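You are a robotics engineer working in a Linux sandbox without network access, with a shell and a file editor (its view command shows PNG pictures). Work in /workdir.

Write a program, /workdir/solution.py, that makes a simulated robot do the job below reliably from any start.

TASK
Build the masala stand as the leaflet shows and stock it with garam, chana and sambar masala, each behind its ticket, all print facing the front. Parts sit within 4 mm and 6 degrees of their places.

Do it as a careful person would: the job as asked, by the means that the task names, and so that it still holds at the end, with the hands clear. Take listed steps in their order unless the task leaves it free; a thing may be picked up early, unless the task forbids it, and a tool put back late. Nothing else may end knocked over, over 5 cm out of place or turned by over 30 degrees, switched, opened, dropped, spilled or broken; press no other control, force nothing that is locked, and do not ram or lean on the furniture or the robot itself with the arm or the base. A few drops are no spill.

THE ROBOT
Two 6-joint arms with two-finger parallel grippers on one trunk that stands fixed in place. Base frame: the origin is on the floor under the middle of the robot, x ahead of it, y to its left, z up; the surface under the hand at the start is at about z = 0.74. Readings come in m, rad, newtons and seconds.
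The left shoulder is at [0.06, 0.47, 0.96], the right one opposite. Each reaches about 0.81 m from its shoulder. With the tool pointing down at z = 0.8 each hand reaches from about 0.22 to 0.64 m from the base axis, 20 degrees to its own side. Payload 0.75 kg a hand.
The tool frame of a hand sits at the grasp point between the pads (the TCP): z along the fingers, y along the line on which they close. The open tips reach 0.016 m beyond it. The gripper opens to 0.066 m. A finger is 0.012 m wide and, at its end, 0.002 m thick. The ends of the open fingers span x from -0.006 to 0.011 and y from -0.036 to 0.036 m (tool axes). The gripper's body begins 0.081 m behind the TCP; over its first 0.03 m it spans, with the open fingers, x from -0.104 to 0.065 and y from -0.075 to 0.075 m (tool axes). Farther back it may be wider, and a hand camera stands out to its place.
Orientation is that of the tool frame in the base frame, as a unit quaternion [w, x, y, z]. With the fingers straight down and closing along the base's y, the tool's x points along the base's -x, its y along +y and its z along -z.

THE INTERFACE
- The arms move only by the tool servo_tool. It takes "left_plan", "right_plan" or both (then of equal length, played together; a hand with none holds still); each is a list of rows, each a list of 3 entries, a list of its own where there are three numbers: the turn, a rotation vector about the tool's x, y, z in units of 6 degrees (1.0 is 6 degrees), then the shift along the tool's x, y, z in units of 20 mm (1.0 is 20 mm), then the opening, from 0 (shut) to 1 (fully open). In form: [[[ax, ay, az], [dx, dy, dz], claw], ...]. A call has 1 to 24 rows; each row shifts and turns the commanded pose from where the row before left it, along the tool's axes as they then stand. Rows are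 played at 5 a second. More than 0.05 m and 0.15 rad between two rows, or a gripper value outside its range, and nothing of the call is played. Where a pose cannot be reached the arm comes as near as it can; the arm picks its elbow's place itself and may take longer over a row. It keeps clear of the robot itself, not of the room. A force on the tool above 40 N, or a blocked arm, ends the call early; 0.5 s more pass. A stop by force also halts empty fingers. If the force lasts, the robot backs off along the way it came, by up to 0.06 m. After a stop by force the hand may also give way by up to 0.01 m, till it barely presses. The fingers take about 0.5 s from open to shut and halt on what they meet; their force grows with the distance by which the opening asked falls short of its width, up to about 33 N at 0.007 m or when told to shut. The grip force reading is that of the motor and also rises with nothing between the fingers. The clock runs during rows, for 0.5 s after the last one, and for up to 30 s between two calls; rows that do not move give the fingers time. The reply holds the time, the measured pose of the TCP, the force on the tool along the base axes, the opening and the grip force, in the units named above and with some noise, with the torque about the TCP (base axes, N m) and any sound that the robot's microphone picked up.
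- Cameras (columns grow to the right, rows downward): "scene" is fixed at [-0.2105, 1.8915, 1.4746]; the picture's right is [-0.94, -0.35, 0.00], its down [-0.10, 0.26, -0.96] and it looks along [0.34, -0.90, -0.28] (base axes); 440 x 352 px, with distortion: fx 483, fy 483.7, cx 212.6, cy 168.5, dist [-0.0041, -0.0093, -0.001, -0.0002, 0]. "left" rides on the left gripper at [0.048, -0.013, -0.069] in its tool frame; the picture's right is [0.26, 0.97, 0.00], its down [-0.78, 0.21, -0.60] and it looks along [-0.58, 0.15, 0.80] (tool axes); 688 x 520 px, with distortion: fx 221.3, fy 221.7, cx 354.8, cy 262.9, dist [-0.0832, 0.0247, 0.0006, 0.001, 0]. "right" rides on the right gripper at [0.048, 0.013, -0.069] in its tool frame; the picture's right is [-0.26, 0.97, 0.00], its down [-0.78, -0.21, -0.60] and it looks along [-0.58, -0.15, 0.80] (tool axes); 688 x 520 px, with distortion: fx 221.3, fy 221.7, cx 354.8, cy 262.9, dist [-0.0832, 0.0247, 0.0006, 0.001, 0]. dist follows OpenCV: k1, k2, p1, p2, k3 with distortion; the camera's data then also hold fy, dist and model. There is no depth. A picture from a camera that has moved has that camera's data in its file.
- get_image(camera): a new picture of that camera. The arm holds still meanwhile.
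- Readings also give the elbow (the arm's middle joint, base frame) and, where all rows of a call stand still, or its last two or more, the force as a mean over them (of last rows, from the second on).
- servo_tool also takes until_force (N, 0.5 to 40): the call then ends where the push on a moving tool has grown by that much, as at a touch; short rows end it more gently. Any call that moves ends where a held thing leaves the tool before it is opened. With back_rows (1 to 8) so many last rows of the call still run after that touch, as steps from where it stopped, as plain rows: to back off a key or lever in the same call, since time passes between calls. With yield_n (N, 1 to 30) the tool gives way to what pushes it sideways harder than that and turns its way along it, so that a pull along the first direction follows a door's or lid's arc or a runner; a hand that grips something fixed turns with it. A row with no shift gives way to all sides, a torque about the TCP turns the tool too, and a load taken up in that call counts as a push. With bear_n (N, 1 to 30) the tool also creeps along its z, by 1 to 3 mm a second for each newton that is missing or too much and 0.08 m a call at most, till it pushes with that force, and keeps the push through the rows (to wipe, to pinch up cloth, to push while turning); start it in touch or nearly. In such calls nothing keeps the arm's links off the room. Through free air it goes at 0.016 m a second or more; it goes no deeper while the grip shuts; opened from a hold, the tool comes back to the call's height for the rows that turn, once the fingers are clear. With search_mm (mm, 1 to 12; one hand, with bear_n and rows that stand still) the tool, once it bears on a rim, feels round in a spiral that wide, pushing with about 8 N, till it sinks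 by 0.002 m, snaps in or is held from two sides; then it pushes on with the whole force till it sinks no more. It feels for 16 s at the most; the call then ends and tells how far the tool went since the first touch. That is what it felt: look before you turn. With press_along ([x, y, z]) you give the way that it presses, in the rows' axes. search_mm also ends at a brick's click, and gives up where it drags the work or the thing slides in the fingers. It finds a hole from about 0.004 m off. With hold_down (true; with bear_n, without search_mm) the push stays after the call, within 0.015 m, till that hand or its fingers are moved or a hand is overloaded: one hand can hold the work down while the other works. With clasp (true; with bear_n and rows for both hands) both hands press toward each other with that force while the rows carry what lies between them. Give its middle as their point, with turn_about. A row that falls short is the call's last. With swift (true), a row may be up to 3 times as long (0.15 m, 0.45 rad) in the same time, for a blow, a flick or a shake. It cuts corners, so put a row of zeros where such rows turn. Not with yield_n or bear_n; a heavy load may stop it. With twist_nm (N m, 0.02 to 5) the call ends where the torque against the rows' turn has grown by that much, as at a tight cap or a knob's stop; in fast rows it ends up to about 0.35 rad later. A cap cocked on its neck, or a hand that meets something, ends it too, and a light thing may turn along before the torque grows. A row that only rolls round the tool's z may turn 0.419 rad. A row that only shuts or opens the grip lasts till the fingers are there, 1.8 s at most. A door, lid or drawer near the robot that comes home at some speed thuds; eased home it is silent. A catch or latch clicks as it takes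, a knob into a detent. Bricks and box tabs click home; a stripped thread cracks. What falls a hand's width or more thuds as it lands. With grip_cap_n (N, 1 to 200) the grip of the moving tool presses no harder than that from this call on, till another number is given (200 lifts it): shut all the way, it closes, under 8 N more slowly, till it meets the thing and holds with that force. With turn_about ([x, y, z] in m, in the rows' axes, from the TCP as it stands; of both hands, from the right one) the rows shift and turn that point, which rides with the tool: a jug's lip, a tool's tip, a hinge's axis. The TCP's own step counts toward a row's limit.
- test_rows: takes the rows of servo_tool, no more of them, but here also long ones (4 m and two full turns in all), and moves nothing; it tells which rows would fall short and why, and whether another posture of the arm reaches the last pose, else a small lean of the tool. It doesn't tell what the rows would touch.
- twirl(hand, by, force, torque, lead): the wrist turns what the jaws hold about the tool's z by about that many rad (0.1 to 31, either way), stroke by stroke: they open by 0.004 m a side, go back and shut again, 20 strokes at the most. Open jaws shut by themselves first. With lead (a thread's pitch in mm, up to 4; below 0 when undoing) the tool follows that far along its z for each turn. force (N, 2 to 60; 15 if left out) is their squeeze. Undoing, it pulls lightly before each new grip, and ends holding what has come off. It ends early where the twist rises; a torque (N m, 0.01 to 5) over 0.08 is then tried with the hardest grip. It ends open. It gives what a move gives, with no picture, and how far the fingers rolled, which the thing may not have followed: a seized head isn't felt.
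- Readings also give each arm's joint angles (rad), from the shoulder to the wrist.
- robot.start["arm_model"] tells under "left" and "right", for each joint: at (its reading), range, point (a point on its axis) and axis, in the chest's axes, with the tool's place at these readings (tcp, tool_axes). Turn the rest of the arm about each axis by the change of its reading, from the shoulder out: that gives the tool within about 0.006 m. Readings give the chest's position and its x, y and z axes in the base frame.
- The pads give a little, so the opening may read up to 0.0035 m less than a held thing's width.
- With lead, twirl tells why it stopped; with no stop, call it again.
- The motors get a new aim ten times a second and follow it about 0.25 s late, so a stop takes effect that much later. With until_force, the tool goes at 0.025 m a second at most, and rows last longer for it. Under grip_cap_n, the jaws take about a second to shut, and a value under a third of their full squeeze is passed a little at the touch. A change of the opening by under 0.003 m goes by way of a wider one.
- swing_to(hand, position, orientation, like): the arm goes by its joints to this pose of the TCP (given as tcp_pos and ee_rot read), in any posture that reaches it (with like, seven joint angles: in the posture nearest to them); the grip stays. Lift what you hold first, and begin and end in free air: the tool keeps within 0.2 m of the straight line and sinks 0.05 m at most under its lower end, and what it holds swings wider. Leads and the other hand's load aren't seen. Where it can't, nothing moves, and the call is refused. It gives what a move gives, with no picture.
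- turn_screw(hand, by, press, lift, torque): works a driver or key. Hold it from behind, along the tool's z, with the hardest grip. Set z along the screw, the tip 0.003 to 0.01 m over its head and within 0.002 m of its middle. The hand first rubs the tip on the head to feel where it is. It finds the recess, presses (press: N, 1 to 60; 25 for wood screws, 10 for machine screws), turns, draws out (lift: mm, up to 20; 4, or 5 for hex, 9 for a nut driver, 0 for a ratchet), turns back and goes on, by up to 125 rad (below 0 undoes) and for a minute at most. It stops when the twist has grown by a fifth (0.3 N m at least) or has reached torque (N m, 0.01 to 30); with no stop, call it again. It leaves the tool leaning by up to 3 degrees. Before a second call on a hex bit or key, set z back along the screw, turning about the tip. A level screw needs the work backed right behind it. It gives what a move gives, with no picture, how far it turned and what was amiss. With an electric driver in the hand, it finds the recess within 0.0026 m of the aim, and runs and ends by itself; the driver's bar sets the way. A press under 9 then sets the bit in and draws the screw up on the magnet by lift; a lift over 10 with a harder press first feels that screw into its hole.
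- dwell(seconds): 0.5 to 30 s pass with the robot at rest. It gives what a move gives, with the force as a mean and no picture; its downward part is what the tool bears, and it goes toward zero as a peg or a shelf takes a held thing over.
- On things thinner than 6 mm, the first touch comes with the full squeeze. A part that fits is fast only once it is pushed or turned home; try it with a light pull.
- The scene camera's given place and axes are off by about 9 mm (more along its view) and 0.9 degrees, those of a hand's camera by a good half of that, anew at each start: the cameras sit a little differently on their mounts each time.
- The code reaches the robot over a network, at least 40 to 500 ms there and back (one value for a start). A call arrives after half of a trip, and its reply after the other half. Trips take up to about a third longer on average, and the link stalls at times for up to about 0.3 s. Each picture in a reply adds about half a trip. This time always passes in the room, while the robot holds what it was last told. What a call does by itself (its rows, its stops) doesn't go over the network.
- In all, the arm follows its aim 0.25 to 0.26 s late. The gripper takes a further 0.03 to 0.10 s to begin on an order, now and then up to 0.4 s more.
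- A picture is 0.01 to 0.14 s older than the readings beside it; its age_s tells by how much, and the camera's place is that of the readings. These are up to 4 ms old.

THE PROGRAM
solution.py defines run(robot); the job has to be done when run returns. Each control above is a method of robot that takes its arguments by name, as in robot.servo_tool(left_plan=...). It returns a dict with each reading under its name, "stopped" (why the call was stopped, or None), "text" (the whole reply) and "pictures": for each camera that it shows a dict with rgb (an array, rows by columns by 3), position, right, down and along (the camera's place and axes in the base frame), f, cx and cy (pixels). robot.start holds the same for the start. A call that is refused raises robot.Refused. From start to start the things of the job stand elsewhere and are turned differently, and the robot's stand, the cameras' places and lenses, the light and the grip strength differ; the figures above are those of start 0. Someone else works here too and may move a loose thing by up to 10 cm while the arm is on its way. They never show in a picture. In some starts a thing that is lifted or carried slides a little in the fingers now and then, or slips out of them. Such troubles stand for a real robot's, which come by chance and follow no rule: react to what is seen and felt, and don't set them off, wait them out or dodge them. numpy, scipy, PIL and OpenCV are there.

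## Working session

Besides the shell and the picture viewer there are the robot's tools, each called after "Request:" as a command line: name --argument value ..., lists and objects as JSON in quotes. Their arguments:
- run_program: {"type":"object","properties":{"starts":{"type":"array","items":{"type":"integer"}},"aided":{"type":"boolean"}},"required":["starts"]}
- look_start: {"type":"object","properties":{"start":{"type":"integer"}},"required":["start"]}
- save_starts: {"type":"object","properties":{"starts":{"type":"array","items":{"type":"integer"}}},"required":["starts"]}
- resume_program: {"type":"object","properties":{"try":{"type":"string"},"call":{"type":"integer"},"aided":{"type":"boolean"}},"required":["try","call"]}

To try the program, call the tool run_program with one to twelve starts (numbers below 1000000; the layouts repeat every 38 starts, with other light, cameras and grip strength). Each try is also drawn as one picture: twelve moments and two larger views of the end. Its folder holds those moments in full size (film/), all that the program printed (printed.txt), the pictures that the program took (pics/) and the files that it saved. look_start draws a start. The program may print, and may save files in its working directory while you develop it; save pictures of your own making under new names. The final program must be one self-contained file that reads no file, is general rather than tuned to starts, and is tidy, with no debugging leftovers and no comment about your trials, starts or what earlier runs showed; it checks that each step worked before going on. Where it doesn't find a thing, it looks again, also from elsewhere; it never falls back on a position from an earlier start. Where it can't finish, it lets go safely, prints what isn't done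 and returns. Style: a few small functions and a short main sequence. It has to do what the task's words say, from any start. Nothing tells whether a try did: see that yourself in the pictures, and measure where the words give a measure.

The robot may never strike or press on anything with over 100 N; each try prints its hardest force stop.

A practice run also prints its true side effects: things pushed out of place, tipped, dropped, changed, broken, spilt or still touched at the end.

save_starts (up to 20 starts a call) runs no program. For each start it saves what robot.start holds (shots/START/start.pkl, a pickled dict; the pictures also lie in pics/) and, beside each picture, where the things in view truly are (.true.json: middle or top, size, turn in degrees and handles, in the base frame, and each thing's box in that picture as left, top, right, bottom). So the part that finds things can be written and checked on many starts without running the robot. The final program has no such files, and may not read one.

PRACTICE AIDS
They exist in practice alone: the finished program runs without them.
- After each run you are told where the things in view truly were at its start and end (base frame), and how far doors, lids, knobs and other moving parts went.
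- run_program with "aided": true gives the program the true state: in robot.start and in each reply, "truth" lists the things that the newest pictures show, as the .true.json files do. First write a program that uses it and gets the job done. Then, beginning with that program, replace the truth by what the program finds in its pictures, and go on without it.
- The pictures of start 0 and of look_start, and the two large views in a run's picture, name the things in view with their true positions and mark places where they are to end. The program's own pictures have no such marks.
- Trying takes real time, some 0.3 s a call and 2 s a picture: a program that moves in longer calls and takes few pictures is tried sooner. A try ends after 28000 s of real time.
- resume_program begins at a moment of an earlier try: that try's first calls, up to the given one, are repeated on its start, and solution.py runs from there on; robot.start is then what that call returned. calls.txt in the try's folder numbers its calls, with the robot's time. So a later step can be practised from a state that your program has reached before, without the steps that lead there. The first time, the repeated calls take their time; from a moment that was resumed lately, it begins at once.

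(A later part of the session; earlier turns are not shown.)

```bash
cd /workdir; ls; wc -l src/*.py; cat build.sh
```

```text
M0.pkl
__pycache__
an6.py
an9.py
ba0.py
base5.pkl
base5b.pkl
base5c.pkl
build.sh
c5.npy
cal.py
cal15r.pkl
core.py
dev.py
devrun.py
dv.py
fake.py
fing.pkl
fing0.py
fing1.py
fitbase.py
kin.py
lay.py
mont.py
mounts.pkl
pics
redo.py
replay.py
rooms
runs
shots
shp.py
solution.py
src
start0
t1.py
t10.py
t11.py
t12.py
t13.py
t14.py
t15.py
t16.py
t17.py
t18.py
t19.py
t2.py
t20.py
t21.py
t22.py
t23.py
t24.py
t25.py
t3.py
t4.py
t5.py
t6.py
t7.py
t8.py
t9.py
tab.py
v
vis.py
   81 src/a_geometry.py
  114 src/b_shapes.py
   77 src/c_arm.py
  164 src/d_view.py
  108 src/e_fit.py
  105 src/f_find.py
  159 src/g_hand.py
  143 src/h_room.py
  135 src/i_plan.py
  176 src/j_stand.py
  188 src/k_act.py
   44 src/l_seat.py
    6 src/y_dev.py
 1500 total
cat /workdir/src/[a-y]_*.py > /workdir/core.py
```

```bash
cd /workdir; cat src/a_*.py src/b_*.py src/c_*.py
```

```text
import collections
import copy
import functools
import itertools

import cv2
import numpy as np
from scipy import ndimage
from scipy.spatial import ConvexHull
from scipy.spatial.transform import Rotation

MM = 0.001
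DEG = np.pi / 180
TABLE = 0.74


class Trouble(Exception):
    """A step could not be done."""


# ---------------------------------------------------------------- poses

def shift(x=0.0, y=0.0, z=0.0):
    pose = np.eye(4)
    pose[:3, 3] = x, y, z
    return pose


def turn(axis, angle):
    pose = np.eye(4)
    i, j = (axis + 1) % 3, (axis + 2) % 3
    pose[i, i] = pose[j, j] = np.cos(angle)
    pose[j, i] = np.sin(angle)
    pose[i, j] = -pose[j, i]
    return pose


def planar(x, y, yaw, z=TABLE):
    return shift(x, y, z) @ turn(2, yaw)


def yaw_of(pose):
    return np.arctan2(pose[1, 0], pose[0, 0])


def from_vector(v):
    """The pose given by a shift and a rotation vector."""
    pose = shift(*v[:3])
    pose[:3, :3] = cv2.Rodrigues(np.array(v[3:], float))[0]
    return pose


def to_vector(pose):
    return np.r_[pose[:3, 3], Rotation.from_matrix(pose[:3, :3]).as_rotvec()]


inv = np.linalg.inv


def apply(pose, points):
    return np.asarray(points) @ pose[:3, :3].T + pose[:3, 3]


def twist_map(pose):
    """Turns a small motion in the axes of a pose into one in the room's axes."""
    rot = pose[:3, :3]
    return np.block([[rot, np.cross(pose[:3, 3], rot, axis=0)], [np.zeros((3, 3)), rot]])


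def between(start, end, step=0.02, angle=0.1):
    """Poses along the straight way from start to end, without the start."""
    move = to_vector(inv(start) @ end)
    count = int(max(np.linalg.norm(move[:3]) / step, np.linalg.norm(move[3:]) / angle)) + 1
    return [start @ from_vector(move * (i + 1) / count) for i in range(count)]


def aim(x, y, z, heading=0, tilt=0, spin=0):
    """A tool pose: fingers down, then tilted toward the heading (degrees)."""
    return planar(x, y, heading * DEG, z) @ turn(1, (180 - tilt) * DEG) @ turn(2, spin * DEG)


# ---------------------------------------------------------------- shapes

class Shape:
    """A solid made of convex pieces."""

    def __init__(self, *pieces):
        self.pieces = pieces
        self.corners = np.concatenate(pieces)
        self.low, self.high = self.corners.min(0), self.corners.max(0)
        self.planes = [np.unique(ConvexHull(piece).equations.round(6) + 0.0, axis=0) for piece in pieces]
        most = max(map(len, self.planes))
        self.faces = np.array([np.resize(planes, (most, 4)) for planes in self.planes], np.float32)

    def edges(self):
        """Points along the outer edges, and the way that the edge runs at each."""
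        points, ways = [], []
        for k, (piece, planes) in enumerate(zip(self.pieces, self.planes)):
            on = np.abs(piece @ planes[:, :3].T + planes[:, 3]) < 0.01 * MM
            for i, j in zip(*np.nonzero(np.triu(on.astype(int) @ on.T >= 2, 1))):
                way = piece[j] - piece[i]
                count = int(np.linalg.norm(way) / EDGE_STEP) + 1
                along = piece[i] + np.outer((np.arange(count) + 0.5) / count, way)
                along = along[(np.delete(self.gaps(along), k, axis=1) > 0.1 * MM).all(1)]
                points += list(along)
                ways += [way / np.linalg.norm(way)] * len(along)
        return np.array(points), np.array(ways)

    def gaps(self, points):
        """How far each point lies outside each piece."""
        return (self.faces[..., :3] @ points.T + self.faces[..., 3:]).max(1).T

    def hides(self, eye, points):
        """Which of the points the solid hides from the eye."""
        if not len(points) or (np.maximum(eye, points.max(0)) < self.low).any() or (np.minimum(eye, points.min(0)) > self.high).any():
            return np.zeros(len(points), bool)
        rays = (points - eye).astype(np.float32)
        outside = (self.faces @ np.append(eye, 1).astype(np.float32))[..., None] + 1e-5
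        rate = self.faces[..., :3] @ rays.T + 1e-12
        meet = -outside / rate
        enter = np.where(rate < 0, meet, 0).max(1).clip(0)
        leave = np.where(rate > 0, meet, 1).min(1)
        return (enter < np.minimum(leave, 1 - 0.4 * MM / np.linalg.norm(rays, axis=1))).any(0)


def block(xs, ys, zs):
    """The corners of a block, from its extents in mm."""
    return np.array(list(itertools.product(xs, ys, zs)), float) * MM


def brick(width, depth, height, x=0, y=0, z=0):
    return block((x - width / 2, x + width / 2), (y - depth / 2, y + depth / 2), (z, z + height))


def prism(ys, *outline):
    """The corners of a plate, from its outline in x and z, in mm."""
    return np.array([(x, y, z) for x, z in outline for y in ys]) * MM


def base_pieces():
    """The stepped base: x to the right as seen from its front, y to its back."""
    rims = [(-90, -31, 30), (-31, 27, 55), (27, 97.6, 80)]
    trays = [(-90, -76, 30), (-76, -31, 22), (-31, -18, 55), (-18, 27, 47), (27, 40, 80), (40, 84, 72), (84, 97.6, 80)]
    slots = [(-90, -85, 30), (-85, 87, 12), (87, 97.6, 80)]
    cuts = [-160] + [x + side for x in SLOTS for side in (-3.4, 3.4)] + [160]
    profiles = [rims] + [slots, trays] * 3 + [slots, rims]
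    pieces = [block(xs, (y0, y1), (0, top)) for xs, steps in zip(zip(cuts, cuts[1:]), profiles) for y0, y1, top in steps]
    pieces += [block(xs, (97.6, 112.4), (0, 80)) for xs in ((-160, -122.4), (-107.6, 107.6), (122.4, 160))]
    return pieces + [block((-160, 160), (112.4, 122), (0, 80)), block((-160, 160), (-122, -90), (0, 16))]


def rail_pieces():
    cuts = [-156] + [x + side for x in LANES.values() for side in (-30.8, 30.8)] + [156]
    bars = [block((-156, 156), ys, (0, 20)) for ys in ((-12, -2.5), (2.5, 12))]
    return bars + [block(xs, (-2.5, 2.5), (0, top)) for xs, top in zip(zip(cuts, cuts[1:]), itertools.cycle((20, 6)))]


EDGE_STEP = 2.5 * MM
SLOTS = (-138, -46, 46, 138)
LANES = {"garam": -92, "chana": 0, "sambar": 92}
BASE = Shape(*base_pieces())
DIVIDER = Shape(prism((-3, 3), (-85, 0), (85, 0), (85, 112), (59, 112), (-75, 60), (-85, 50)))
RAIL = Shape(*rail_pieces())
TICKET = Shape(brick(60, 4, 42))
BOX = Shape(brick(80, 38, 110))
POST = Shape(np.r_[brick(14, 14, 180, z=2.5), brick(9, 9, 185)])
SIGN = Shape(brick(306, 24, 70))
DIVIDER_RACK, TICKET_RACK, POST_RACK = Shape(brick(140, 190, 22)), Shape(brick(85, 110, 20)), Shape(brick(55, 100, 40))
TABLE_TOP = Shape(brick(680, 1250, 1, z=-1))
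LEAFLET = Shape(prism((-210, 210), (0, 0), (111, 275), (150, 0)))


class Thing:
    """Something in the room, perhaps riding on a carrier. Its origin is the middle of its underside."""

    def __init__(self, name, shape, pose, carrier=None):
        self.name, self.shape, self.carrier, self.local = name, shape, carrier, pose

    @property
    def pose(self):
        return self.carrier.pose @ self.local if self.carrier else self.local

    @property
    def pivot(self):
        """The point about which it would turn: between the pads if a hand holds it."""
        return shift(*(inv(self.local) @ PAD)[:3, 3]) if isinstance(self.carrier, Arm) else np.eye(4)

    def put(self, pose, carrier):
        self.carrier, self.local = carrier, inv(carrier.pose) @ pose if carrier else pose

    def rides(self, other):
        return self is other or isinstance(self.carrier, Thing) and self.carrier.rides(other)


# ---------------------------------------------------------------- arms

JOINT_LOW = np.array([-3.0, -1.75, 0.38, -3.0, 0.12, -3.0])
JOINT_HIGH = np.array([3.0, 1.2, 3.0, 3.0, 2.13, 3.0])
JOINT_SPARE = np.array([0.1, 0.08, 0.2, 0.12, 0.1, 0.12])
UPPER_ARM, ELBOW_BEND = np.hypot(0.06, 0.3), np.arctan2(0.06, 0.3)
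FOREARM, HAND = 0.3, 0.2
# What the readings miss: joint zeros, shoulder place, flex of shoulder, elbow and wrist, camera mount.
ERROR_SPREAD = np.r_[[0.05] * 6, 0.004, 0.004, 0.002, 0.0005, 0.001, 0.003, [0.001] * 3, [0.002] * 3]


def weight_torques(q):
    """Roughly what the arm's own weight puts on each joint."""
    q = q.T
    rise = q[1] + q[2]
    wrist = 0.7 * (np.cos(rise) * np.cos(q[3]) * np.sin(q[4]) + np.sin(rise) * np.cos(q[4]))
    elbow = 3.7 * np.sin(rise) + wrist
    pitch = 0.7 * (np.cos(rise) * np.sin(q[4]) + np.sin(rise) * np.cos(q[3]) * np.cos(q[4]))
    return np.array([0 * rise, elbow + 6.2 * np.sin(q[1] + ELBOW_BEND), elbow, 0 * rise, pitch, 0 * rise]).T


class Arm:
    """The geometry of one arm, as its motors read it and as it truly is."""

    def __init__(self, name, side):
        self.name, self.side = name, side
        self.shoulder = np.array([0.06, 0.47 * side, 0.96])
        self.given_mount = turn(2, -15 * side * DEG) @ shift(0.0493, 0, -0.0693) @ turn(1, -36.6 * DEG) @ turn(2, 90 * DEG)
        self.mount = self.given_mount
        self.errors = np.zeros(len(ERROR_SPREAD))
        self.white = np.ones(3, np.float32)

    def links(self, q):
        """Poses of the elbow, the wrist and the tool."""
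        elbow = shift(*self.shoulder) @ turn(2, q[0]) @ turn(1, q[1]) @ shift(0.06, 0, 0.3)
        wrist = elbow @ turn(1, q[2]) @ shift(z=FOREARM)
        return elbow, wrist, wrist @ turn(2, q[3]) @ turn(1, q[4]) @ turn(2, q[5]) @ shift(z=HAND)

    def forward(self, q):
        return self.links(q)[2]

    def backward(self, pose):
        """The joint angles for one or many tool poses; out of reach, those of the stretched arm."""
        x, y, z = (pose[..., :3, 3] - HAND * pose[..., :3, 2] - self.shoulder).T
        cosine = (x * x + y * y + z * z - UPPER_ARM ** 2 - FOREARM ** 2) / (2 * UPPER_ARM * FOREARM)
        bend = np.arccos(np.clip(cosine, -1, 1))
        lift = np.arctan2(np.hypot(x, y), z) - np.arctan2(FOREARM * np.sin(bend), UPPER_ARM + FOREARM * np.cos(bend))
        waist = np.arctan2(y, x)
        cw, sw, cf, sf = np.cos(waist), np.sin(waist), np.cos(lift + bend), np.sin(lift + bend)
        forearm = np.array([[cw * cf, sw * cf, -sf], [-sw, cw, 0 * sw], [cw * sf, sw * sf, cf]])
        m = np.einsum("ik...,jk...->ij...", forearm, pose[..., :3, :3].T)
        return np.array([waist, lift - ELBOW_BEND, bend + ELBOW_BEND, np.arctan2(m[1, 2], m[0, 2]),
                         np.arccos(np.clip(m[2, 2], -1, 1)), np.arctan2(m[2, 1], -m[2, 0])]).T

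    def joint_errors(self, q, errors):
        return errors[:6] + np.array([0, errors[9], errors[10], 0, errors[11], 0]) * weight_torques(q)

    def true_pose(self, q, errors=None):
        errors = self.errors if errors is None else errors
        return shift(*errors[6:9]) @ self.forward(q + self.joint_errors(q, errors))

    def camera_pose(self, q, errors=None):
        errors = self.errors if errors is None else errors
        return self.true_pose(q, errors) @ self.mount @ from_vector(errors[12:])

    def solve(self, pose):
        """The joint readings at which the tool truly has this pose."""
        q = self.backward(shift(*-self.errors[6:9]) @ pose)
        return q - self.joint_errors(q - self.joint_errors(q, self.errors), self.errors)

    def strain(self, poses, spare=1.0):
        """How awkward each tool pose is for the arm; endless where the joints would have too little to spare."""
        q = self.solve(poses)
        room = np.minimum(q - JOINT_LOW, JOINT_HIGH - q) - spare * JOINT_SPARE
        return np.where(room > 0, np.exp(-np.abs(room) / 0.2), np.inf).sum(-1)
```

```bash
cd /workdir; cat src/d_*.py src/e_*.py src/f_*.py
```

```text
# ---------------------------------------------------------------- pictures

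# One finger, in mm from the middle of its pad: straight edges of its outline, and points around it.
FINGER_EDGES = np.array([[(-4.2, 0.8, 9.2), (-24.9, 6.5, -49.0)], [(8.8, 4.0, 10.5), (18.0, 24.3, -35.8)],
                         [(0.4, 0.1, 14.9), (5.6, 0.2, 15.2)], [(-19.2, 7.9, -66.7), (-19.2, 7.9, -76.9)]]) * MM
FINGER_PARTS = np.array([
    [(-2, -1, 17), (7, -1, 17), (10, 5, 12), (-26, 5, -49), (-21, 7, -79), (20, 26, -34), (31, 6, -52), (18, 7, -79)],
    [(31, 6, -52), (31, 21, -51), (25, 32, -44), (17, 33, -34), (21, 6, -29), (18, 31, -79), (18, 7, -79), (-21, 7, -79)]]) * MM


# Ranges of hue, saturation and brightness.
COLOURS = {"maroon": [(-15, 12), (0.2, 0.57), (0.2, 0.9)], "wood": [(22, 39), (0.25, 0.72), (0.2, 1.1)],
           "cream": [(45, 230), (0.02, 0.3), (0.9, 2)], "garam": [(-10, 15), (0.55, 1), (0.3, 2)],
           "chana": [(35, 60), (0.5, 1), (0.4, 2)], "sambar": [(105, 155), (0.3, 1), (0.15, 2)],
           "other": [(170, 300), (0.35, 1), (0.3, 2)], "table": [(-60, 300), (0, 0.22), (0.12, 0.68)],
           "paper": [(-60, 300), (0, 0.2), (0.8, 2)]}


def both_fingers(points, width):
    points = points + (0, width / 2, 0)
    return np.stack([points, points * (1, -1, 1)])


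class View:
    """A picture from a hand's camera, and where it was taken."""

    def __init__(self, arm, picture, width):
        self.arm, self.rgb, self.width = arm, picture["rgb"], width
        self.lens = [picture[key] for key in ("f", "fy", "cx", "cy", "dist")]
        given = shift(*picture["position"])
        given[:3, :3] = np.c_[picture["right"], picture["down"], picture["along"]]
        self.q = arm.backward(from_vector(to_vector(given)) @ inv(arm.given_mount))
        self.drift, self.slack = np.eye(4), np.zeros(6)
        self.free = np.zeros(self.rgb.shape[:2], np.uint8)
        self.free[4:-80, 4:-4] = 1
        for finger in apply(inv(arm.mount), both_fingers(FINGER_PARTS, width)).reshape(4, -1, 3):
            outline = cv2.convexHull(self.pixels(finger).clip(-4000, 4000).astype(np.int32))
            cv2.fillConvexPoly(self.free, outline, 0)
        self.place()

    def place(self):
        self.camera = self.drift @ self.arm.camera_pose(self.q) @ from_vector(self.slack)

    def pixels(self, points):
        """Where points, given in the camera's axes, show in the picture."""
        fx, fy, cx, cy, (k1, k2, p1, p2, k3) = self.lens
        depth = np.maximum(points[..., 2], 0.002)
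        x, y = points[..., 0] / depth, points[..., 1] / depth
        r = np.minimum(x * x + y * y, 6)
        bulge = 1 + r * (k1 + r * (k2 + r * k3))
        return np.stack([fx * (x * bulge + 2 * p1 * x * y + p2 * (r + 2 * x * x)) + cx,
                         fy * (y * bulge + 2 * p2 * x * y + p1 * (r + 2 * y * y)) + cy], -1)

    def project(self, points):
        return self.pixels(apply(inv(self.camera), points))

    def shows(self, pixels):
        return sample(self.free, pixels, cv2.INTER_NEAREST) > 0

    def visible(self, points, things):
        """Which of the points are neither behind a finger nor behind one of the things."""
        seen = self.shows(self.project(points))
        eye = self.camera[:3, 3]
        for thing in (thing for thing in things if thing.name != self.arm.name):
            back = inv(thing.pose)
            seen[seen] = ~thing.shape.hides(apply(back, eye), apply(back, points[seen]))
        return seen

    def find_edges(self, pixels, normals, radius):
        """How far along each normal the likeliest edge lies, and whether there is one."""
        steps = np.arange(-radius - 1, radius + 1.1, 0.5)
        line = pixels[:, None] + steps[:, None] * normals[:, None]
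        aside = (normals[:, ::-1] * (1, -1))[:, None]
        profile = (sample(self.smooth, line + aside) + sample(self.smooth, line - aside)) / 2
        slope = np.linalg.norm(profile[:, 2:] - profile[:, :-2], axis=2)
        before, here, after = slope[:, :-2], slope[:, 1:-1], slope[:, 2:]
        peaks = (here >= before) & (here > after) & (here > 3)
        merit = peaks * np.sqrt(np.minimum(here, 25)) * np.exp(-(steps[2:-2] / radius) ** 2)
        best = np.arange(len(merit)), merit.argmax(1)
        fine = 0.25 * (before - after)[best] / np.minimum((before - 2 * here + after)[best], -1e-6)
        return steps[2:-2][best[1]] + fine.clip(-0.25, 0.25), peaks.any(1)

    def edge_rates(self, points, ways):
        """For edge points: how a small motion moves each across its edge, its pixel, and the edge's normal there."""
        pixels = self.project(points)
        rates = np.stack([self.project(points + 1e-5 * e) - pixels for e in np.eye(3)], -1) / 1e-5
        along = (rates @ ways[..., None])[..., 0]
        normals = along[:, ::-1] * (-1, 1) / (np.linalg.norm(along, axis=1, keepdims=True) + 1e-9)
        pull = (normals[:, None] @ rates)[:, 0]
        return np.c_[pull, np.cross(points, pull)], pixels, normals

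    def match(self, points, ways, radius):
        rows, pixels, normals = self.edge_rates(points, ways)
        return (rows, *self.find_edges(pixels, normals, radius))

    def smooth(self):
        return cv2.GaussianBlur(16 * np.sqrt(self.rgb + np.float32(8)), (0, 0), 0.6)

    def hsv(self):
        """Hue from -60 to 300, saturation and brightness, all against the colour of the wall."""
        hsv = cv2.cvtColor(cv2.GaussianBlur(self.rgb, (0, 0), 0.7) / self.arm.white, cv2.COLOR_RGB2HSV)
        hsv[..., 0] = (hsv[..., 0] + 60) % 360 - 60
        return hsv

    def coloured(self, colour):
        return cv2.inRange(self.hsv, *np.float32(COLOURS[colour]).T) > 0

    def edge_distance(self):
        """For each of eight directions, how far each pixel is from an edge that runs that way, in quarter pixels."""
        dx, dy = (cv2.Sobel(self.smooth, cv2.CV_32F, *order) for order in ((1, 0), (0, 1)))
        edges = cv2.Canny(dx.astype(np.int16), dy.astype(np.int16), 14, 28, L2gradient=True) > 0
        way = np.arctan2(-2 * (dx * dy).sum(2), (dy * dy - dx * dx).sum(2)) / (2 * np.pi) * 8
        maps = [cv2.distanceTransform(np.uint8(~edges | (np.abs((way - k + 4) % 8 - 4) > 0.9)), cv2.DIST_L2, 3) for k in range(8)]
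        return np.uint8(np.minimum(maps, 15) * 4 + 0.5)

    def edge_points(self, thing, scene, spacing=5):
        """The visible edge points of a thing, thinned out to about this spacing in pixels."""
        points, ways = apply(thing.pose, thing.shape.edges[0]), thing.shape.edges[1] @ thing.pose[:3, :3].T
        rays = points - self.camera[:3, 3]
        seen_length = np.linalg.norm(np.cross(rays, ways), axis=1) / (rays ** 2).sum(1) * EDGE_STEP * self.lens[0]
        keep = np.flatnonzero(np.diff(np.cumsum(seen_length) // spacing, prepend=-1))
        keep = keep[self.visible(points[keep], {thing, *scene})]
        return points[keep], ways[keep]


def sample(image, pixels, how=cv2.INTER_LINEAR):
    grid = pixels.astype(np.float32).reshape(-1, pixels.shape[-2], 2)
    if pixels.ndim == 2 and len(pixels) > 30000:
        return np.concatenate([sample(image, part, how) for part in np.array_split(pixels, 2)])
    return cv2.remap(image, grid, None, how).reshape(pixels.shape[:-1] + image.shape[2:])


def fit_mount(arm, views):
    """Finds where the camera truly sits on the hand, from the fingers' outline against the wall."""
    parts = [np.linspace(0, 1, n)[:, None] for n in (30, 30, 4, 8)]
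    line = np.concatenate([a + s * (b - a) for (a, b), s in zip(FINGER_EDGES, parts)])
    ways = both_fingers(np.concatenate([(b - a) + 0 * s for (a, b), s in zip(FINGER_EDGES, parts)]), 0).reshape(-1, 3)
    outlines = [both_fingers(line, view.width).reshape(-1, 3) for view in views]
    grid = np.array(list(itertools.product(np.arange(-21, 22, 1.5) * MM, repeat=3)))
    cost = 0
    for view, outline in zip(views, outlines):
        grey = cv2.GaussianBlur(view.rgb.max(2), (0, 0), 1)
        dark = grey < 0.45 * np.percentile(grey, 85)
        distance = np.maximum(ndimage.distance_transform_edt(dark), ndimage.distance_transform_edt(~dark))
        pixels = view.pixels(apply(inv(arm.given_mount), outline[::3] - grid[:, None]))
        cost += sample(np.float32(12 - distance.clip(0, 12)), pixels).mean(1)
    mount = shift(*grid[cost.argmax()]) @ arm.given_mount
    prior = np.diag(np.r_[[0.01] * 3, [0.006] * 3] ** -2)
    for radius in (8, 6, 4, 3, 2, 2, 2):
        matrix, target = prior.copy(), prior @ to_vector(inv(mount) @ arm.given_mount)
        for view, outline in zip(views, outlines):
            view.camera = mount
            rows, offsets, found = view.match(outline, ways, radius)
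            rows = -rows @ twist_map(mount)
            weights = found / (1 + (3 * offsets / radius) ** 2)
            matrix += rows.T * weights @ rows
            target += rows.T * weights @ offsets
        mount = mount @ from_vector(np.linalg.solve(matrix, target))
    return mount, np.mean(found & (np.abs(offsets) < 1))


# ---------------------------------------------------------------- fitting shapes to pictures

def spread(along, height, tip, yaw):
    """How far something may be off, in mm and degrees, along and about its own axes."""
    return np.array([along * MM, along * MM, height * MM, tip * DEG, tip * DEG, yaw * DEG]) + 1e-7


FIXED, STEADY, ON_TABLE = spread(0, 0, 0, 0), spread(0.4, 0.4, 0.07, 0.07), spread(10, 0, 0, 10)


def camera_rates(view):
    """How the view's camera moves with each of its arm's errors."""
    arm = view.arm
    back = inv(arm.camera_pose(view.q))
    steps = np.eye(len(arm.errors)) * 1e-6
    return np.array([to_vector(arm.camera_pose(view.q, arm.errors + step) @ back) for step in steps]).T / 1e-6


def adjust(views, spreads, scene=(), radii=(4, 3, 2, 1.5), slack=STEADY, arms=()):
    """Moves things, cameras and the errors of the named arms until the edges agree with the pictures.

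    spreads names the things to fit. Returns for each, at each of its visible edge points, whether an edge is there."""
    things, scene = list(spreads), {*spreads, *scene}
    widths = [*spreads.values()] + [slack] * len(views) + [ERROR_SPREAD] * len(arms)
    scale = np.concatenate(widths)
    column = dict(zip([*things, *views, *arms], np.split(np.arange(len(scale)), np.cumsum([len(w) for w in widths]))))
    state = np.concatenate([np.zeros(6 * len(things))] + [view.slack for view in views] + [arm.errors for arm in arms])
    present = {view.arm: view for view in views if view.q is view.arm.q}

    def motion(item):
        """How a thing or a view's camera moves with the unknowns."""
        rates, item = np.zeros((6, len(scale))), present.get(item, item)
        if item in column:
            rates[:, column[item]] = twist_map(item.camera if item in views else item.pose @ item.pivot)
        if item in views and item.arm in arms:
            rates[:, column[item.arm]] = camera_rates(item)
        return rates + motion(item.carrier) if isinstance(item, Thing) else rates

    for radius in radii:
        terms, hits = [], {thing: [] for thing in things}
        for view in views:
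            own = motion(view)
            for thing in things:
                points, ways = view.edge_points(thing, scene)
                if len(points):
                    rows, offsets, found = view.match(points, ways, radius)
                    hits[thing] += list(found & (np.abs(offsets) < 0.8))
                    terms.append((motion(thing) - own, rows[found], offsets[found]))
        step = np.zeros(len(scale))
        for softness in (radius, radius / 2, radius / 4):
            matrix, target = np.diag(scale ** -2), -state * scale ** -2
            for rates, rows, offsets in terms:
                weighted = rows.T / (1 + ((offsets - rows @ (rates @ step)) / softness) ** 2)
                matrix += rates.T @ (weighted @ rows) @ rates
                target += rates.T @ (weighted @ offsets)
            step = scale * np.linalg.solve(matrix * np.outer(scale, scale), scale * target)
        state = state + step
        for thing in things:
            thing.local = thing.local @ thing.pivot @ from_vector(step[column[thing]]) @ inv(thing.pivot)
        for arm in arms:
            arm.errors = state[column[arm]]
        for view in views:
            view.slack = state[column[view]]
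            view.place()
        for arm, view in present.items():
            arm.drift = view.camera @ inv(arm.camera_pose(view.q))
    return hits


def share(hits):
    return sum(hits) / (len(hits) + 5)


def scan(thing, views, scene, span, step, turns, tolerance):
    """Slides and turns a thing, with what rides on it, over the table; returns its best pose at each turn, best first."""
    line = np.arange(-span, span + step / 2, step)
    moves = np.array([(x, y, 0) for x in line for y in line])
    group = {thing} | {other for other in scene if other.rides(thing)}
    start, results = thing.pose, []
    for angle in turns:
        thing.put(start @ turn(2, angle), thing.carrier)
        total, count = np.zeros(len(moves)), 10
        for view, member in itertools.product(views, group):
            points, ways = view.edge_points(member, {*scene, *group}, spacing=10)
            if len(points):
                along = view.project(points + 1e-4 * ways) - view.project(points)
                way = np.round(np.arctan2(along[:, 1], along[:, 0]) / np.pi * 8).astype(int) % 8
                u, v = np.moveaxis(view.project(points + moves[:, None]).round().astype(int), -1, 0)
                u, v = u.clip(0, view.free.shape[1] - 1), v.clip(0, view.free.shape[0] - 1)
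                near = 1 - np.minimum(view.edge_distance[way, v, u] / np.float32(4 * tolerance), 1)
                total += np.where(view.free[v, u], near, 0.25).sum(1)
                count += len(points)
        results.append((total.max() / count, shift(*moves[total.argmax()]) @ thing.pose))
    thing.put(start, thing.carrier)
    return [pose for _, pose in sorted(results, key=lambda result: -result[0])]


def lock_on(base, view, turns):
    """Finds the base near its pose in a view whose camera may be far off; returns how well, and where it shows."""
    best = 0, base.pose
    for pose in scan(base, [view], [], 0.048, 0.004, turns, 7)[:6]:
        trial = Thing(base.name, base.shape, pose)
        hits = adjust([view], {trial: spread(20, 15, 3, 6)}, [], (8, 7, 6, 5, 4, 3, 2, 2), FIXED)[trial]
        if share(hits) > best[0] and len(hits) > 150:
            best = share(hits), trial.pose
    return best


# ---------------------------------------------------------------- finding things

CELL = 0.003
GRID_X, GRID_Y = np.arange(0.12, 1.0, CELL), np.arange(-0.95, 0.95, CELL)
# For each kind: its shape, its colour, and the height at which a cut through it shows that colour from all sides.
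KINDS = {"sign": (SIGN, "maroon", 0.07), "rail": (RAIL, "cream", 0.02),
         "divider rack": (DIVIDER_RACK, "wood", 0.022), "ticket rack": (TICKET_RACK, "wood", 0.02),
         "post rack": (POST_RACK, "wood", 0.04), **{colour: (BOX, colour, 0.11) for colour in (*LANES, "other")}}
RACKED = {"divider rack": ("divider", DIVIDER, [planar(x * MM, 0, 90 * DEG, 0.006) for x in (-54, -18, 18, 54)]),
          "ticket rack": ("ticket", TICKET, [shift(0, y * MM, 0.006) for y in (-40, 0, 40)]),
          "post rack": ("post", POST, [shift(0, y * MM, 0.006) for y in (-25, 25)])}
# Points that are printed on a thing's front, plain points to compare them with, and the change of colour that tells print.
PRINTS = {BOX: (block(range(-30, 31, 6), [-19], (100, 103, 106)), block((-36, -32, 32, 36), [-19], (76, 82, 88)), (4, 0, 6)),
          TICKET: (block(range(-12, 13, 3), [-2], (20, 24, 28)), block((-26, -23, 23, 26), [-2], (20, 25, 30)), (0, 0, 12)),
          SIGN: (block(range(-120, 121, 20), [-12], (15, 55)), block(range(-120, 121, 20), [0], [70]), (0, 4, -4))}


def votes(views, colour, height, scene=()):
    """A map of the level at this height: the share of the views in which each cell has the colour."""
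    cells = np.stack(np.meshgrid(GRID_X, GRID_Y, [TABLE + height], indexing="ij"), -1)[:, :, 0]
    yes, seen = np.zeros((2, *cells.shape[:2]), np.float32)
    for view in views:
        rays = cells - view.camera[:3, 3]
        steep = (-rays[..., 2] / np.linalg.norm(rays, axis=2) - 0.35).clip(0)
        pixels = view.project(cells)
        weight = steep * view.shows(pixels)
        yes += weight * sample(np.float32(view.coloured(colour)), pixels)
        seen += weight
    for thing in scene:
        if thing.pose[2, 3] + thing.shape.high[2] > TABLE + height - 0.03:
            outline = (apply(thing.pose, thing.shape.corners)[:, 1::-1] - (GRID_Y[0], GRID_X[0])) / CELL
            cv2.fillConvexPoly(yes, cv2.convexHull(outline.round().astype(np.int32)), 0)
    return yes / (seen + 0.03)


def candidates(views, kind, scene, count):
    """Poses at which a patch of the kind's colour and size lies, likeliest first."""
    shape, colour, height = KINDS[kind]
    chart = cv2.morphologyEx(votes(views, colour, height, scene), cv2.MORPH_CLOSE, np.ones((7, 7) if kind in RACKED else (5, 5)))
    half = shape.high[:2]
    line = np.arange(-(size := int((np.hypot(*half) + 0.012) / CELL)), size + 1) * CELL
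    angles, scores = np.arange(0, 180, 3 if half[0] > 0.1 else 6) * DEG, []
    for angle in angles:
        local = np.stack(np.meshgrid(line, line, indexing="ij"), -1) @ turn(2, angle)[:2, :2]
        outside = (np.abs(local) - half).max(2)
        inner, ring = outside < 0, (outside > 0.003) & (outside < 0.012)
        scores.append(cv2.filter2D(chart, -1, np.float32(inner / inner.sum() - 0.6 * ring / ring.sum())))
    score, way = np.max(scores, 0), np.argmax(scores, 0)
    for _ in range(count):
        i, j = np.unravel_index(score.argmax(), score.shape)
        if score[i, j] < 0.2:
            return
        yield planar(GRID_X[i], GRID_Y[j], angles[way[i, j]])
        score[np.hypot(GRID_X[:, None] - GRID_X[i], GRID_Y - GRID_Y[j]) < 0.035] = 0


def pin_down(thing, views, scene, span, turns):
    """Settles a thing, with what rides on it, from a rough pose; returns how well it fits the pictures."""
    group = {thing} | {other for other in scene if other.rides(thing)}
    views = sorted(views, key=lambda view: -len(view.edge_points(thing, [])[0]))[:5]
    thing.put(scan(thing, views, scene, span, 0.0015, np.array(turns) * DEG, 4)[0], thing.carrier)
    hits = adjust(views, {member: FIXED for member in group} | {thing: ON_TABLE}, scene, (3, 2, 2, 1.5))
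    return np.mean([share(hit) for hit in hits.values()])


def tint(thing, views, scene, colour):
    """How much of the rim of a thing's top shows this colour."""
    points = apply(thing.pose, block((-0.8, -0.4, 0, 0.4, 0.8), (-0.7, 0.7), (1,)) / MM * thing.shape.high)
    hits = [sample(np.float32(view.coloured(colour)), view.project(points))[view.visible(points, scene)] for view in views]
    return np.concatenate(hits + [[0]]).mean()


def discover(views, kind, scene, wanted, wide):
    """Adds to the scene up to so many things of a kind that the views show."""
    span, sweep = (0.033, 33) if wide else (0.012, 6)
    turns = [a + b for a in ((0, 180) if kind == "divider rack" else (0,)) for b in range(-sweep, sweep + 1, 3)]
    for pose in candidates(views, kind, scene, wanted + 2):
        group = [Thing(kind, KINDS[kind][0], pose)]
        if kind in RACKED:
            name, shape, seats = RACKED[kind]
            group += [Thing(name, shape, seat, group[0]) for seat in seats]
        if pin_down(group[0], views, scene + group, span, turns) > 0.6 and tint(group[0], views, scene + group, KINDS[kind][1]) > 0.15 \
                and Obstacles(scene).gap([(group[0].shape, group[0].pose)]) > -0.002:
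            scene += group
            wanted -= 1
            if not wanted:
                return


def facing(thing, views, scene):
    """Above zero as far as the views show print on the thing's front, below as far as on its back."""
    marked, plain, change = PRINTS[thing.shape]
    total = 0
    for view, side in itertools.product(views, (1, -1)):
        pose = thing.pose @ turn(2, (1 - side) * np.pi / 2)
        ray = view.camera[:3, 3] - apply(pose, marked.mean(0))
        detail = -ray @ pose[:3, 1] / (ray @ ray)
        groups = [points[view.visible(points, scene)] for points in (apply(pose, marked), apply(pose, plain))]
        if detail > 0.5 and min(map(len, groups)) > 3:
            colours = [sample(view.rgb, view.project(points)).mean(0) / view.arm.white for points in groups]
            contrast = (colours[0] / colours[0].max() - colours[1] / colours[1].max()) @ change
            total += side * detail * np.clip(contrast - 1, -1, 1)
    return total
```

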